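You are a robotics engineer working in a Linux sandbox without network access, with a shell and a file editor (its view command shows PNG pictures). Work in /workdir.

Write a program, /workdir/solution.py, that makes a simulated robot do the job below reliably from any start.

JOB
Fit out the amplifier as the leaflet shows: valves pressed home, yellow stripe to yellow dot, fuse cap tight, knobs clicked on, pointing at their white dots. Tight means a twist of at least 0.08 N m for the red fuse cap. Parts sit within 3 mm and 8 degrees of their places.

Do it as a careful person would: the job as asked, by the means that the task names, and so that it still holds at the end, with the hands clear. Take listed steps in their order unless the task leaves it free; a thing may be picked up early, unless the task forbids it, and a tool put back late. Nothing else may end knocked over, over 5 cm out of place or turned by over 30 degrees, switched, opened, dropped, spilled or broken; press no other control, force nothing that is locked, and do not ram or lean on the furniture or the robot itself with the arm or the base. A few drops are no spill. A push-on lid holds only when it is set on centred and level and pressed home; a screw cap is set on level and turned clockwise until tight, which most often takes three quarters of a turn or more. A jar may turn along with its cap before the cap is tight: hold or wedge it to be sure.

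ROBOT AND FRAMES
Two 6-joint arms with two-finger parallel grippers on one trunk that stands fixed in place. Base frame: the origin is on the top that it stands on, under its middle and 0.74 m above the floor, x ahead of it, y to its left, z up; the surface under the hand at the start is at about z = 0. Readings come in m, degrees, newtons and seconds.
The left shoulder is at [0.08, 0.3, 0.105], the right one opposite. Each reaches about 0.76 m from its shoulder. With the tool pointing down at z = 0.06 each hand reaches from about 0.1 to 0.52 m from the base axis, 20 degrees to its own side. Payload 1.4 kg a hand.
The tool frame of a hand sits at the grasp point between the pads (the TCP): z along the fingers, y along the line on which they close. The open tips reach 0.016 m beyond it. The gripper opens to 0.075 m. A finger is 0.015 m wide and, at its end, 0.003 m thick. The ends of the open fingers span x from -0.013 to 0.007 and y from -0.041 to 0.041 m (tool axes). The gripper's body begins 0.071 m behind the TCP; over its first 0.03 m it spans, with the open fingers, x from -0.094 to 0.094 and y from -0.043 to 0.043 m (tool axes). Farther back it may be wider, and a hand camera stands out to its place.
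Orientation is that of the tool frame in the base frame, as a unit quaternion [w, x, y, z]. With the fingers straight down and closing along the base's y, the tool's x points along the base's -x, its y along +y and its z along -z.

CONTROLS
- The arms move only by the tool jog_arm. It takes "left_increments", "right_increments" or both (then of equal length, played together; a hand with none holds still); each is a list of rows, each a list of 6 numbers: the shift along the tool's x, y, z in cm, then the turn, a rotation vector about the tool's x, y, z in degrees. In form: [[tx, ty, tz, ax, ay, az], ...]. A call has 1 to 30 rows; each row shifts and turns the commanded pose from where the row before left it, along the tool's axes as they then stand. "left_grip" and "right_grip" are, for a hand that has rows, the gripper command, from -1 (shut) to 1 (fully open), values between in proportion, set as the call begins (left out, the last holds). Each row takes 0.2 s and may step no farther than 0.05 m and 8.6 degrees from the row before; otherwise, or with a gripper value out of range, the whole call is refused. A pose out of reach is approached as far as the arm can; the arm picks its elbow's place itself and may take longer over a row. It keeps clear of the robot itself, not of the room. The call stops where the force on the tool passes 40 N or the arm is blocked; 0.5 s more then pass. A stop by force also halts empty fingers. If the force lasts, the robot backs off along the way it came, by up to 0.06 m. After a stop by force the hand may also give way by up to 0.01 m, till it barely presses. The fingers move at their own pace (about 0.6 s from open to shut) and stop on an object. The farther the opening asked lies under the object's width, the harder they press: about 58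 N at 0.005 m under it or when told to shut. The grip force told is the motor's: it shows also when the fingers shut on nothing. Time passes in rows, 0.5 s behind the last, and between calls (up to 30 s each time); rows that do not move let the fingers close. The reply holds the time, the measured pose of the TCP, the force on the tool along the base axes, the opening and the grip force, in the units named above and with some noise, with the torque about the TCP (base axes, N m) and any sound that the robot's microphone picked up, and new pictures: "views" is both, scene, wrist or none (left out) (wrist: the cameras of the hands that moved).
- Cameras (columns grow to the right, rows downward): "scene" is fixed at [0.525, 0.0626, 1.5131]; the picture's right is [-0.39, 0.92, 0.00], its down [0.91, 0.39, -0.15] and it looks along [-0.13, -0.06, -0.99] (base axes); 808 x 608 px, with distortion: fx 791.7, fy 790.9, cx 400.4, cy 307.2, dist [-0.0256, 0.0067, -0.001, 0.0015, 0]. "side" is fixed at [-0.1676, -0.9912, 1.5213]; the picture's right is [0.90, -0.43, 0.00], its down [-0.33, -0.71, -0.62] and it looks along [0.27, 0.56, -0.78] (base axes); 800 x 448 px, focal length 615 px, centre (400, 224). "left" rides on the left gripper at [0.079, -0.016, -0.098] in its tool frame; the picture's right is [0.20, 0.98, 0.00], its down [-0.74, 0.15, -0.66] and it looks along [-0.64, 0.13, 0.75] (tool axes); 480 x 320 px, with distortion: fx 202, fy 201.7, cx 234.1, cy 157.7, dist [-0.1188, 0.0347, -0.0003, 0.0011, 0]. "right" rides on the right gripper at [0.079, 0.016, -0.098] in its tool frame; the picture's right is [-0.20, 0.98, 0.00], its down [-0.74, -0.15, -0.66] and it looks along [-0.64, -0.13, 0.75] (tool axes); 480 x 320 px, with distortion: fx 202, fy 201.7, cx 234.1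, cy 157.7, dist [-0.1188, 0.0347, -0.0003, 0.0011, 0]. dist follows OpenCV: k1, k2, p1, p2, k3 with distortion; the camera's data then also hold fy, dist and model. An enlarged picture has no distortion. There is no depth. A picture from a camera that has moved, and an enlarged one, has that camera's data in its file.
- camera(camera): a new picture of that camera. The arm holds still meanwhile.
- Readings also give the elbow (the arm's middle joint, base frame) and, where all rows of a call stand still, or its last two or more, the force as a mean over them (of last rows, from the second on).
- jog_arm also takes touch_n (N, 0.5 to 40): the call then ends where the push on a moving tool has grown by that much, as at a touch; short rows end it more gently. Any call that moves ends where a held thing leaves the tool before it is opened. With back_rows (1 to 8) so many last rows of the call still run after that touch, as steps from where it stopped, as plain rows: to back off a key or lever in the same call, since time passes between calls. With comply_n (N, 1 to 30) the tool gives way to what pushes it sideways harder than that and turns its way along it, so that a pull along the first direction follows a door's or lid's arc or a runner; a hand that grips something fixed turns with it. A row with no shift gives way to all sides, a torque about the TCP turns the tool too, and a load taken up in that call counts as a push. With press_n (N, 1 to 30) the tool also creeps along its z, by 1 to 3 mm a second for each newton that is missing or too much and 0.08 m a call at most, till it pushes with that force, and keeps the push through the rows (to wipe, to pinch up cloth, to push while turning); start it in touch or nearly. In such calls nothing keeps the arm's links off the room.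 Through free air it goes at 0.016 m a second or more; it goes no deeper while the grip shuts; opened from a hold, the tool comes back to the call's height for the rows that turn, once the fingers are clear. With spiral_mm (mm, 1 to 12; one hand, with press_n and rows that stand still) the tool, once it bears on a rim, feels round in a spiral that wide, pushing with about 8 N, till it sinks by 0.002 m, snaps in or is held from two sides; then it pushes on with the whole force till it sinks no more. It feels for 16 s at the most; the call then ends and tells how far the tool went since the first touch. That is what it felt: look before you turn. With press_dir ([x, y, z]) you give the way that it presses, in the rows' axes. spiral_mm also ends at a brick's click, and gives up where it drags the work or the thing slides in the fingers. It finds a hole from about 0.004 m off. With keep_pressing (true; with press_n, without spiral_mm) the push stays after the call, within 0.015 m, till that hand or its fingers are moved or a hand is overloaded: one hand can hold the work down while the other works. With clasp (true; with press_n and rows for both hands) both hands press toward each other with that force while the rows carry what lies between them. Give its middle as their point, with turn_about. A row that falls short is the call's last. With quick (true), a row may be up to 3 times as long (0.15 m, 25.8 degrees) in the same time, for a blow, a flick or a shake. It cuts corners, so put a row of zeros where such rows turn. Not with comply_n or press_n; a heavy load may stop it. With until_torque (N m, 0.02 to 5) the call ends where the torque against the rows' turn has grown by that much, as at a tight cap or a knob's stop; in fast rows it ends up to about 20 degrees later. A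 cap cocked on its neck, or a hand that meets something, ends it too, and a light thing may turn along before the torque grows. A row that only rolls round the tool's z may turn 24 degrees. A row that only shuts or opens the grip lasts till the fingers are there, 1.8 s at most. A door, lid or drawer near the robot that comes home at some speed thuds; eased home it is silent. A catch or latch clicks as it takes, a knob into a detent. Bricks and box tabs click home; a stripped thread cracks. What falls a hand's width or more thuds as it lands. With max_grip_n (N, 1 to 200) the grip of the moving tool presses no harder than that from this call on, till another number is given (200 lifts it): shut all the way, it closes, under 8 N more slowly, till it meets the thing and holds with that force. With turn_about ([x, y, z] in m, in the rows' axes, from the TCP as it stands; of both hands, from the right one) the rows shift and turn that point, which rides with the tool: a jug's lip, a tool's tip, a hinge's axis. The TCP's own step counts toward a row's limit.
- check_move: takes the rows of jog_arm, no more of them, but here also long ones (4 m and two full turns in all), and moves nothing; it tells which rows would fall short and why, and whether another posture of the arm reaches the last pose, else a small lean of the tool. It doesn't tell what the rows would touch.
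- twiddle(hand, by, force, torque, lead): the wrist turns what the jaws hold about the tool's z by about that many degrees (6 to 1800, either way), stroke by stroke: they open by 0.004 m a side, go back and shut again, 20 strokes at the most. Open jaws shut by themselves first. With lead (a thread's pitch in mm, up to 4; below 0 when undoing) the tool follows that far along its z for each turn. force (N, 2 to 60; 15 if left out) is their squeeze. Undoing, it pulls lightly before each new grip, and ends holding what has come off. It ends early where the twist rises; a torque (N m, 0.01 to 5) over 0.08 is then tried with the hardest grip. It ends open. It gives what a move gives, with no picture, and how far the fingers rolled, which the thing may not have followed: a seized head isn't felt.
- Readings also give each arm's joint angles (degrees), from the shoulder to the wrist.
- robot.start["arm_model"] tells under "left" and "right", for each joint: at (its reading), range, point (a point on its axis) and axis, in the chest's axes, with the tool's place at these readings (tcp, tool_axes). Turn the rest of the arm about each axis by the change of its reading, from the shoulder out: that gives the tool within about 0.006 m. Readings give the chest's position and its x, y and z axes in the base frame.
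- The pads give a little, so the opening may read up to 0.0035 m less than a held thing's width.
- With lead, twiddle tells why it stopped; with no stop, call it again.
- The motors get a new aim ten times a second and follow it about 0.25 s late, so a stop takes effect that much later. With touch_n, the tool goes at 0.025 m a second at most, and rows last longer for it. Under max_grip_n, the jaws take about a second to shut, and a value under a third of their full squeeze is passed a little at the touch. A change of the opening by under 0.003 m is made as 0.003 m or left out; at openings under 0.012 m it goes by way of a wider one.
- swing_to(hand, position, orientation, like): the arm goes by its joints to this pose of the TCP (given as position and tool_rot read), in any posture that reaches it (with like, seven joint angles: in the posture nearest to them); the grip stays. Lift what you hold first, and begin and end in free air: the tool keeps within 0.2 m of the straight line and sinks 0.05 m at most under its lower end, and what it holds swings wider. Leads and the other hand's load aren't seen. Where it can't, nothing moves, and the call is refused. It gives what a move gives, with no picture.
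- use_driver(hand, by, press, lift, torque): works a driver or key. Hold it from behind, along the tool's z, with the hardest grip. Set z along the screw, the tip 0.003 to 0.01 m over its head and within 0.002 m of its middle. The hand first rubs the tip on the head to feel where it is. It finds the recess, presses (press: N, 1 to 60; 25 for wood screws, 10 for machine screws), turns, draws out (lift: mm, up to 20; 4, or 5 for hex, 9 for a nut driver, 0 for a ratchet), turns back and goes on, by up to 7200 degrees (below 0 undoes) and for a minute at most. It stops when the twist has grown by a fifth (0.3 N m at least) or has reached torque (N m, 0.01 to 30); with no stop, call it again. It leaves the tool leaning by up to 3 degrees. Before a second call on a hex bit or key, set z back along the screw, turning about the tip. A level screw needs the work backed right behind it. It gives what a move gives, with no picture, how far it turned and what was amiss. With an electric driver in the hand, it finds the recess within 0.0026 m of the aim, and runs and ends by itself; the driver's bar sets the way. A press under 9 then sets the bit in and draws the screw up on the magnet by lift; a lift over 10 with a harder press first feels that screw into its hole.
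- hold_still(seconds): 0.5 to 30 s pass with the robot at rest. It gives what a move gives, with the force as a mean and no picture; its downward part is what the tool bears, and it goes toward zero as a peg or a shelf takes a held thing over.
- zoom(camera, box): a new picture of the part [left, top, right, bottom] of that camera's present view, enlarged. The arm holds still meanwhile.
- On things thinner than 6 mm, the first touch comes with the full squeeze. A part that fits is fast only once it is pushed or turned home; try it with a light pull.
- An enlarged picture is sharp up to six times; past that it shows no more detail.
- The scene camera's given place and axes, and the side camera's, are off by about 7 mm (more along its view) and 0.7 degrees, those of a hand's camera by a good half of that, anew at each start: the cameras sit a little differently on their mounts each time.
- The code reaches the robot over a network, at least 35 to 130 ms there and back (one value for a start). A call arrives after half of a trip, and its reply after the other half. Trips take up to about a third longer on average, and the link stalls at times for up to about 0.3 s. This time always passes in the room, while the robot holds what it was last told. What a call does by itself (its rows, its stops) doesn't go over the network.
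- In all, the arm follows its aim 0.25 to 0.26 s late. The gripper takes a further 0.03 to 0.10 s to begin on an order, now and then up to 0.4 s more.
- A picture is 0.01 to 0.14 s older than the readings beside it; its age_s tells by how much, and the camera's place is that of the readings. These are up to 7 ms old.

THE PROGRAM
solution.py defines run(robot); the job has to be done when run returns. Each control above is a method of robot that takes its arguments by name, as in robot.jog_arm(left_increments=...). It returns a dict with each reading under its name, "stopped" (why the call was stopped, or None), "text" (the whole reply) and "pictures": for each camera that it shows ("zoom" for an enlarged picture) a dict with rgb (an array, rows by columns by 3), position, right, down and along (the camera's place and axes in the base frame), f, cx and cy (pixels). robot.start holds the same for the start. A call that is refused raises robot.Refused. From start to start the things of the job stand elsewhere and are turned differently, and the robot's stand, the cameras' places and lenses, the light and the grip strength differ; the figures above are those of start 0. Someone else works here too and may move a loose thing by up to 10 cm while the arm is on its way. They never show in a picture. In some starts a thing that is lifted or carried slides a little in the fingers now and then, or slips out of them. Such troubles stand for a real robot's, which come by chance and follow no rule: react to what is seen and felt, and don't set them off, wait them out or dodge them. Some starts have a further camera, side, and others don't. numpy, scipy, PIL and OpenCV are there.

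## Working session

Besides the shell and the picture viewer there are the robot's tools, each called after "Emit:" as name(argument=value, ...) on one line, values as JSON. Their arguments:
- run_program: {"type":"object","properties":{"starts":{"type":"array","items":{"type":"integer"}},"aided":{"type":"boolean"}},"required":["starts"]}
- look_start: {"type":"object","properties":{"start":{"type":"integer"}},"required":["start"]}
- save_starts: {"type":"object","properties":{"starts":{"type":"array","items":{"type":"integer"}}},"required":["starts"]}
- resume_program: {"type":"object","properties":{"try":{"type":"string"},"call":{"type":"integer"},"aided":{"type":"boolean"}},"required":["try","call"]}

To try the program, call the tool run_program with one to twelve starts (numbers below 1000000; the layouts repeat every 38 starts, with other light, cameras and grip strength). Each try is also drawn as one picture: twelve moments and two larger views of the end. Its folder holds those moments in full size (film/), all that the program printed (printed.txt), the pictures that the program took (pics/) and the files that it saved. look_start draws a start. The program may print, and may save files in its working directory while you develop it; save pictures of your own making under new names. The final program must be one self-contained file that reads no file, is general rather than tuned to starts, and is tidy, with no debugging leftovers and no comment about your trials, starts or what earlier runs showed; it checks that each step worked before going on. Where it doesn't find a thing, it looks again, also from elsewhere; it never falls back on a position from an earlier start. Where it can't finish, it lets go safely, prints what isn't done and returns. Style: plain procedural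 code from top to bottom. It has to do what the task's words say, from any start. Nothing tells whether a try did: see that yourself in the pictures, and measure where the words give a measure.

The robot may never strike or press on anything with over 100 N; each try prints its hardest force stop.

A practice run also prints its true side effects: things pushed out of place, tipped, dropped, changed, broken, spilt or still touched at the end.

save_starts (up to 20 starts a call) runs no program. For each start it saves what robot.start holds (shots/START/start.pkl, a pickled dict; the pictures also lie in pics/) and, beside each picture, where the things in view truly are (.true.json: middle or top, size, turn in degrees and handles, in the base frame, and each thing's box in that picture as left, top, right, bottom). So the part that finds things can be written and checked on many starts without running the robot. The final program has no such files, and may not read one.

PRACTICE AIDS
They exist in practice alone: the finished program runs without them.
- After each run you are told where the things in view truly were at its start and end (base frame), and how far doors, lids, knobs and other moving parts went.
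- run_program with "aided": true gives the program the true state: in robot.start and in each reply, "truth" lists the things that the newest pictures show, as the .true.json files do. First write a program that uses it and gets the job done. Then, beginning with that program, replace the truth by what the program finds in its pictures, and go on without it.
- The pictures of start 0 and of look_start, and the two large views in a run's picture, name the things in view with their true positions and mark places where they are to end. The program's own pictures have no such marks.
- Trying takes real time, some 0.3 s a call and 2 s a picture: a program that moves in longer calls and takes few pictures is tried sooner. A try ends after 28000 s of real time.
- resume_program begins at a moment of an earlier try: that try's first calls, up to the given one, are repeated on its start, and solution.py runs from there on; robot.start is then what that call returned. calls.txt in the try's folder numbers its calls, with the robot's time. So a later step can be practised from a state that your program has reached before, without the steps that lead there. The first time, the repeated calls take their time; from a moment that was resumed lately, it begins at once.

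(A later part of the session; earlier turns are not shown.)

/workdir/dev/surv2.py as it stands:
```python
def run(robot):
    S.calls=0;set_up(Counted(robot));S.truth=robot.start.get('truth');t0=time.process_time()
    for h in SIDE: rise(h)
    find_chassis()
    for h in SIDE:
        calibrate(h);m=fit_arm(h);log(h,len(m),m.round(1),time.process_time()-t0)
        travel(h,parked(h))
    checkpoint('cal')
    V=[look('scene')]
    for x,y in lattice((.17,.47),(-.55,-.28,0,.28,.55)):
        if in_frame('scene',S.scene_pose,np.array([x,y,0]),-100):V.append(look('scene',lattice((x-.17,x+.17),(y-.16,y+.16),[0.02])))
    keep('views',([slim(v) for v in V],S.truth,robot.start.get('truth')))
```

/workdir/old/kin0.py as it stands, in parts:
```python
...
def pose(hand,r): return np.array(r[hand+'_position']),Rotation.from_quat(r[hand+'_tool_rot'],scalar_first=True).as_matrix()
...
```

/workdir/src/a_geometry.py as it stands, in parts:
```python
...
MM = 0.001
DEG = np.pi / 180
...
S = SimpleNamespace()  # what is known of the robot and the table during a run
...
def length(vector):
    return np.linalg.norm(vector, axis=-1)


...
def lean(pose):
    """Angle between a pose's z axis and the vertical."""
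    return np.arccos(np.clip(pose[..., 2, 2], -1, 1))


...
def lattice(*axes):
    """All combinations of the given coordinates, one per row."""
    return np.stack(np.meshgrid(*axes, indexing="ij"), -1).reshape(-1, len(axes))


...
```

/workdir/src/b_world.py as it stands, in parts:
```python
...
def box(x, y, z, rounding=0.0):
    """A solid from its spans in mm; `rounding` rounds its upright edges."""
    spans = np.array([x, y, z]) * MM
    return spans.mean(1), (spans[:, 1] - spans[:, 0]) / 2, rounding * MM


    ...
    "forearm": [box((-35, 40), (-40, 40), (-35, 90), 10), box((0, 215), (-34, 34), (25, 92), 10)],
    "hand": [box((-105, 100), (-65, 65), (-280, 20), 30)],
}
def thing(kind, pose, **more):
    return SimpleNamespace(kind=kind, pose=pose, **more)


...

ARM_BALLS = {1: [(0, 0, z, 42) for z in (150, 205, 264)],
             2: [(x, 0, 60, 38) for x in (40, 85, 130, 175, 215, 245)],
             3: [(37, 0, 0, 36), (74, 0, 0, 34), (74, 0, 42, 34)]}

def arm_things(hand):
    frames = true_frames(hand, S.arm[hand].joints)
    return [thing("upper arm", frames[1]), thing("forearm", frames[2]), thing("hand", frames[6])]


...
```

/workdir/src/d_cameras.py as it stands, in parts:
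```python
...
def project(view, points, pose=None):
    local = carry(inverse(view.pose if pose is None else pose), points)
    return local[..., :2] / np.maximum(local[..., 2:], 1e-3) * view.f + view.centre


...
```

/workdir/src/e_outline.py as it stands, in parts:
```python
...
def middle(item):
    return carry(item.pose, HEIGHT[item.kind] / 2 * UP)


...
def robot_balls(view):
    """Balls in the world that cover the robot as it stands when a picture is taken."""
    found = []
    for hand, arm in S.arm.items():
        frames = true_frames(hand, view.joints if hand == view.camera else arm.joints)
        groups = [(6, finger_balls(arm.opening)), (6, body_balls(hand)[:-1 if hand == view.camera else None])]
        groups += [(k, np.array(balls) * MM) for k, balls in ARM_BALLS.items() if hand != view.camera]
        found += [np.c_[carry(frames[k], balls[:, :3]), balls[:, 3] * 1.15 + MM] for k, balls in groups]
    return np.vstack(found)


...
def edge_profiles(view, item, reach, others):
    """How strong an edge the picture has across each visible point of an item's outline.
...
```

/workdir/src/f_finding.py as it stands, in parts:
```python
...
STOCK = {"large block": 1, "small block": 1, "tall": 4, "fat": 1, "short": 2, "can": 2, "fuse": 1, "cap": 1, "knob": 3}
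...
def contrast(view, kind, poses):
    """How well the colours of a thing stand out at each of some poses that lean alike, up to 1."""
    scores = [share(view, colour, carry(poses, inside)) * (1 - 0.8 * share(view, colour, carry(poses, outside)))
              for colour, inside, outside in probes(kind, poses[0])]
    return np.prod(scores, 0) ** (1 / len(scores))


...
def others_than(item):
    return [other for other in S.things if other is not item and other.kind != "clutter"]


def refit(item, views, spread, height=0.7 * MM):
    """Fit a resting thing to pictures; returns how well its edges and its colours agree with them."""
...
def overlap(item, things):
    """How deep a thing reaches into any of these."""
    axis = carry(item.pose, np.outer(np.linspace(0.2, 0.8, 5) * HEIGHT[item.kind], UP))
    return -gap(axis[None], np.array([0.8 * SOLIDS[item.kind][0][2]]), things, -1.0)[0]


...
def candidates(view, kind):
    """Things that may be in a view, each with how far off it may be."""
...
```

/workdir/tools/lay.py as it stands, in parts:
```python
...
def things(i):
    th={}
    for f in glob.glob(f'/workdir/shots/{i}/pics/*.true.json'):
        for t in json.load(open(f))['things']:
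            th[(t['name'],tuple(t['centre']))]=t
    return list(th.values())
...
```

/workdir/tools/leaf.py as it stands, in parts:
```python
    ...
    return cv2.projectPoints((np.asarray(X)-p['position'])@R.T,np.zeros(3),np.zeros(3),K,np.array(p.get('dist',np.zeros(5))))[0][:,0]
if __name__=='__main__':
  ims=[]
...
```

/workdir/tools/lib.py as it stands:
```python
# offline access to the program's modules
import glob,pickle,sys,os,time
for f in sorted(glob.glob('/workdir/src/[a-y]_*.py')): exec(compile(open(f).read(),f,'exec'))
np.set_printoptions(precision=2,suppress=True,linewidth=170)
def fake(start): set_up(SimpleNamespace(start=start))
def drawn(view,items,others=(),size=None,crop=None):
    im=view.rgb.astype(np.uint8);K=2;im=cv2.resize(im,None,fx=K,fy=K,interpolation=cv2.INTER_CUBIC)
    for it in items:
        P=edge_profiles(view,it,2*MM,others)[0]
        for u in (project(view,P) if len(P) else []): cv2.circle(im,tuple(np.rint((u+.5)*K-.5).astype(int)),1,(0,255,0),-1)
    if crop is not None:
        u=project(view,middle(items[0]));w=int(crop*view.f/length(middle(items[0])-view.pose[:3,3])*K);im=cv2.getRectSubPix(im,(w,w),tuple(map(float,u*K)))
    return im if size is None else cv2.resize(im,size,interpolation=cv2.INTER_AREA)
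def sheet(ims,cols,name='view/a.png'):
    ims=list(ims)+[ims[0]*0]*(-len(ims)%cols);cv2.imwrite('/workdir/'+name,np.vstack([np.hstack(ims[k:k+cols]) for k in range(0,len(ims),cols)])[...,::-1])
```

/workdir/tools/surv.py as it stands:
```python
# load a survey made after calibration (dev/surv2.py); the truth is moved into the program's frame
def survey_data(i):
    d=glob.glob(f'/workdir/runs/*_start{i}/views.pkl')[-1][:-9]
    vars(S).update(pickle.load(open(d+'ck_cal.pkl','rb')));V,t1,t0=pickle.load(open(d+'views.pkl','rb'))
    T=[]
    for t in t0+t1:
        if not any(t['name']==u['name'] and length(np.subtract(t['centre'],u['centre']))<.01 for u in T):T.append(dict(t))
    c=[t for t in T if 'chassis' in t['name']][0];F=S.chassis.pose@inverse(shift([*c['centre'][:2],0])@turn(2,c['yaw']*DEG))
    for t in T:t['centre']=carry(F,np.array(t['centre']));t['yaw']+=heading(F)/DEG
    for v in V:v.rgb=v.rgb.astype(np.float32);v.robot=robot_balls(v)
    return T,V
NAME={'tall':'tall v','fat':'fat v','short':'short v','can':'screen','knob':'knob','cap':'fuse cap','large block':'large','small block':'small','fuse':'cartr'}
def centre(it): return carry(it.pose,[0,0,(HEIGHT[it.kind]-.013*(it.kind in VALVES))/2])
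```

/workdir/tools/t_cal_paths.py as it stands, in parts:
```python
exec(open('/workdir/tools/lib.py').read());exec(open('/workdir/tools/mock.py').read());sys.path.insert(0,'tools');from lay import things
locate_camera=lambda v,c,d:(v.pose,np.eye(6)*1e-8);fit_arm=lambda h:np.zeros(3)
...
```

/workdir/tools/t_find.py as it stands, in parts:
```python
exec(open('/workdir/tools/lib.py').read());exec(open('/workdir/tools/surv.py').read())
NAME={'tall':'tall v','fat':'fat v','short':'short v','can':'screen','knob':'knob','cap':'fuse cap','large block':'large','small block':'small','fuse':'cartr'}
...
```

View /workdir/view/a.png

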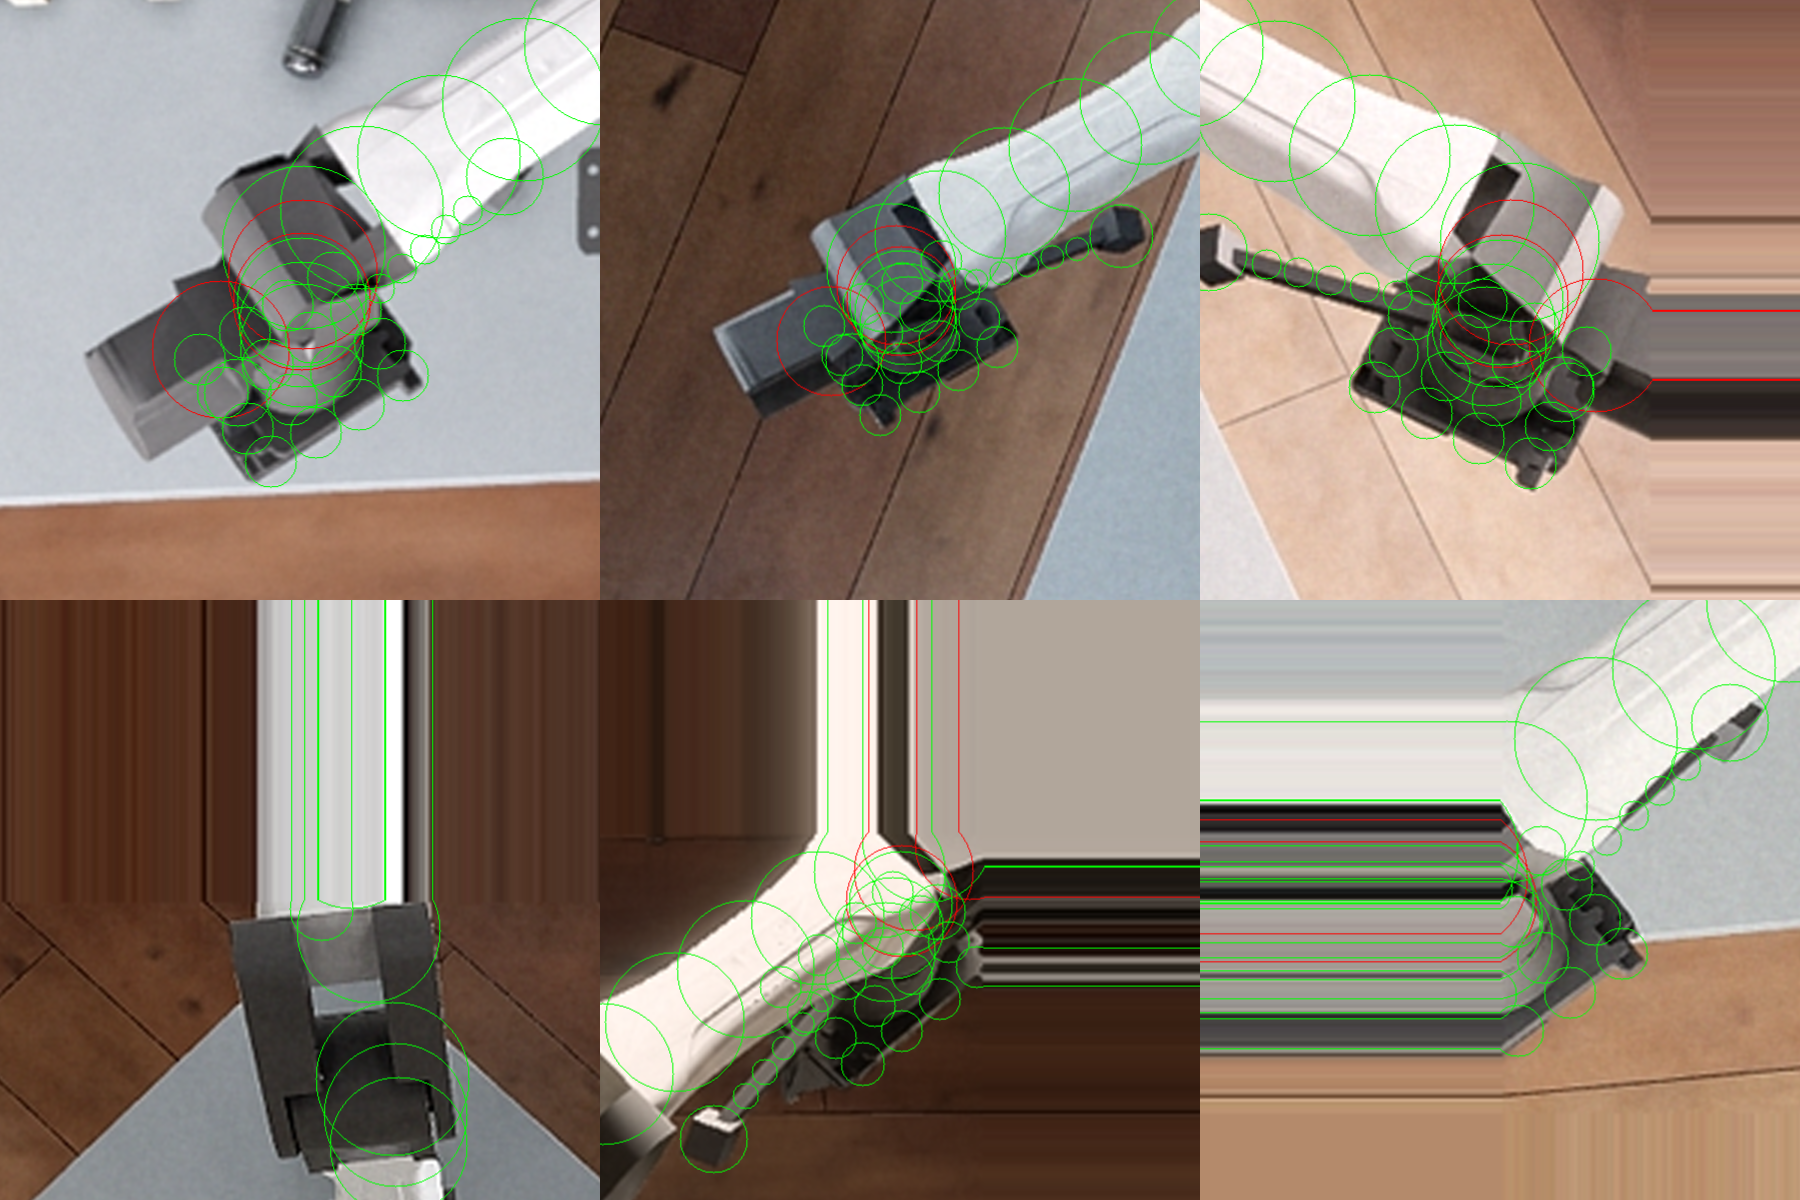

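```bash
cd /workdir && export OMP_NUM_THREADS=1 OPENBLAS_NUM_THREADS=1 && python3 - <<'E'
s=open('src/b_world.py').read()
a=s.index('ARM_BALLS = ');b=s.index('def arm_things')
s=s[:a]+'''ARM_BALLS = {1: [(0, 0, 150, 42), (0, 0, 205, 45), (0, 0, 264, 55)],
             2: [(0, 0, 50, 52), (50, 0, 60, 42), (95, 0, 60, 38), (140, 0, 60, 38), (185, 0, 60, 40), (245, 0, 60, 48)],
             3: [(37, 0, 0, 38), (74, 0, 0, 36), (74, 0, 42, 36), (74, 0, 80, 38)]}


'''+s[b:]
s=s.replace('"hand": [box((-105, 100), (-65, 65), (-280, 20), 30)]','"hand": [box((-150, 110), (-70, 70), (-280, 20), 30)]')
open('src/b_world.py','w').write(s)
s=open('src/e_outline.py').read()
s=s.replace('''        groups += [(k, np.array(balls) * MM) for k, balls in ARM_BALLS.items() if hand != view.camera]
''','''        groups += [(k, np.array(balls) * MM) for k, balls in ARM_BALLS.items() if hand != view.camera]
        groups += [(k, lattice([0], [0], heights, [38]) * MM) for k, heights in ((0, (-75, -35)), (1, (0, 45, 95)))]
''')
open('src/e_outline.py','w').write(s)
E
cat > tools/t_cand.py <<'E'
exec(open('/workdir/tools/lib.py').read());exec(open('/workdir/tools/surv.py').read())
def closer(views,item): return max(views[1:],key=lambda v:-np.abs(project(v,middle(item))/v.size-.5).max())
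for i in map(int,sys.argv[1:]):
    T,z=survey_data(i);v=z[0];t0=time.time();ALL=[];tg=0
    for kind in STOCK:
        R=[];tr=[t for t in T if NAME[kind] in t['name']];t1=time.time();C=candidates(v,kind);tg+=time.time()-t1
        for it in C:
            if overlap(it,S.things)>.008 and kind!='fuse':continue
            w=closer(z,it);e,c=refit(it,[w],3*MM)
            if e>.5:e,c=refit(it,[w],1.5*MM)
            d=min([length(centre(it)-t['centre']) for t in tr],default=1)
            P,N,wt,st=edge_profiles(w,it,2*MM,others_than(it))
            bare=SimpleNamespace(**vars(w));bare.robot=w.robot[:0];full=edge_profiles(bare,it,2*MM,())[2].sum()
            R.append((e*min(c+.3,1),it));ALL.append(dict(i=i,kind=kind,e=e,c=c,d=d,wt=wt,st=st,full=full,lean=lean(it.pose)/DEG,k=contrast(w,kind,it.pose[None])[0] if kind!='fuse' else 1,im=drawn(w,[it],(),(200,200),.15),p=it.pose))
        if 'block' in kind:S.things.append(max(R,key=lambda r:r[0])[1])
        miss=[np.round(t['centre'],2) for t in tr if not any(a['kind']==kind and length(centre(thing(kind,a['p']))-t['centre'])<.006 for a in ALL)]
        if miss:print(i,'missing',kind,miss)
    print(i,len(ALL),'%.0fs guess %.0fs'%(time.time()-t0,tg));pickle.dump(ALL,open(f'/tmp/cand{i}.pkl','wb'))
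E
(python3 tools/t_cand.py $(seq 38 2 49) > /tmp/a.txt &  python3 tools/t_cand.py $(seq 39 2 49) > /tmp/b.txt; wait; cat /tmp/a.txt /tmp/b.txt)
```

```text
38 missing tall [array([0.28, 0.45, 0.02])]
38 missing can [array([ 0.34, -0.36,  0.04]), array([ 0.41, -0.23,  0.04])]
38 114 26s guess 15s
40 116 22s guess 11s
42 107 16s guess 7s
44 missing tall [array([0.44, 0.35, 0.02])]
44 108 23s guess 13s
46 106 19s guess 9s
48 109 18s guess 8s
39 missing short [array([0.06, 0.48, 0.02])]
39 100 20s guess 12s
41 missing fat [array([0.57, 0.24, 0.02])]
41 100 15s guess 6s
43 missing tall [array([0.56, 0.28, 0.02])]
43 90 15s guess 7s
45 112 14s guess 4s
47 missing tall [array([0.37, 0.22, 0.05])]
47 106 18s guess 7s
49 106 16s guess 6s
```

```bash
cd /workdir && export OMP_NUM_THREADS=1 OPENBLAS_NUM_THREADS=1 && cat > tools/t_score.py <<'E'
exec(open('/workdir/tools/lib.py').read())
A=sum([pickle.load(open(f,'rb')) for f in sorted(glob.glob('/tmp/cand*.pkl'))],[])
def sc(a,w=8,k=.05,floor=.6):
    st=a['st']
    if not len(st):return 0
    raw=.05*st/(1-st);s=raw/(raw+k)
    top=(s[:,1:-1]>=s[:,2:])&(s[:,1:-1]>s[:,:-2]);hit=(s[:,1:-1]*top*np.exp(-.5*((np.arange(1,48)-24)/w)**2)).max(1)
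    return hit@a['wt']/max(a['wt'].sum(),floor*a['full'])
if __name__=='__main__':
  for w,k in((4,.05),(6,.05),(4,.1),(6,.1),(9,.1),(6,.2)):
    s=''
    for kind in STOCK:
        B=[a for a in A if a['kind']==kind and a['c']>.15];t=np.array([sc(a,w,k) for a in B if a['d']<.004]);f=np.array([sc(a,w,k) for a in B if a['d']>.012]+[0,0])
        if len(t):s+=' %s %d,%d/%d,%d'%(kind[:5],t.min()*100,np.percentile(t,15)*100,*np.sort(f)[[-1,-2]]*100)
    print(w,k,s)
  ims=[]
  for kind in ('tall','fat','short','can','knob'):
    B=[a for a in A if a['kind']==kind and a['c']>.15]
    for a in sorted([a for a in B if a['d']<.006],key=lambda a:sc(a,6,.1))[:5]+sorted([a for a in B if a['d']>.006],key=lambda a:-sc(a,6,.1))[:5]:
        im=a['im'].copy();cv2.putText(im,'%d %d/%d/%d %d'%(a['i'],sc(a,6,.1)*100,a['c']*100,a['k']*100,a['d']*1000),(3,15),0,.5,(255,255,0),2);ims.append(im)
    ims+=[ims[0]*0]*(-len(ims)%10)
  sheet(ims,10)
E
python3 tools/t_score.py
```

```text
4 0.05  large 35,36/61,54 small 35,40/64,63 tall 30,40/59,43 fat 29,35/45,41 short 15,39/49,48 can 52,63/28,27 fuse 40,47/0,0 cap 52,54/34,32 knob 51,56/31,31
6 0.05  large 46,50/68,64 small 42,47/72,72 tall 38,52/64,50 fat 42,45/54,51 short 22,50/58,54 can 60,68/38,36 fuse 52,58/0,0 cap 62,63/46,44 knob 60,63/44,38
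4 0.1  large 30,32/54,48 small 29,33/56,56 tall 25,35/53,36 fat 25,29/39,35 short 12,33/42,40 can 44,54/24,22 fuse 34,40/0,0 cap 44,46/29,28 knob 44,47/26,26
6 0.1  large 40,44/61,58 small 35,38/64,63 tall 31,45/57,44 fat 36,38/46,43 short 18,43/49,46 can 49,58/31,31 fuse 44,48/0,0 cap 53,54/39,38 knob 51,54/37,33
9 0.1  large 49,56/66,65 small 41,42/69,69 tall 38,54/61,54 fat 47,47/53,53 short 25,52/56,50 can 52,60/41,39 fuse 55,56/0,0 cap 60,60/49,49 knob 58,59/48,39
6 0.2  large 32,37/51,49 small 26,28/53,51 tall 24,36/48,36 fat 28,29/36,34 short 13,33/39,36 can 37,46/24,24 fuse 35,37/0,0 cap 41,42/30,30 knob 40,42/28,26
```

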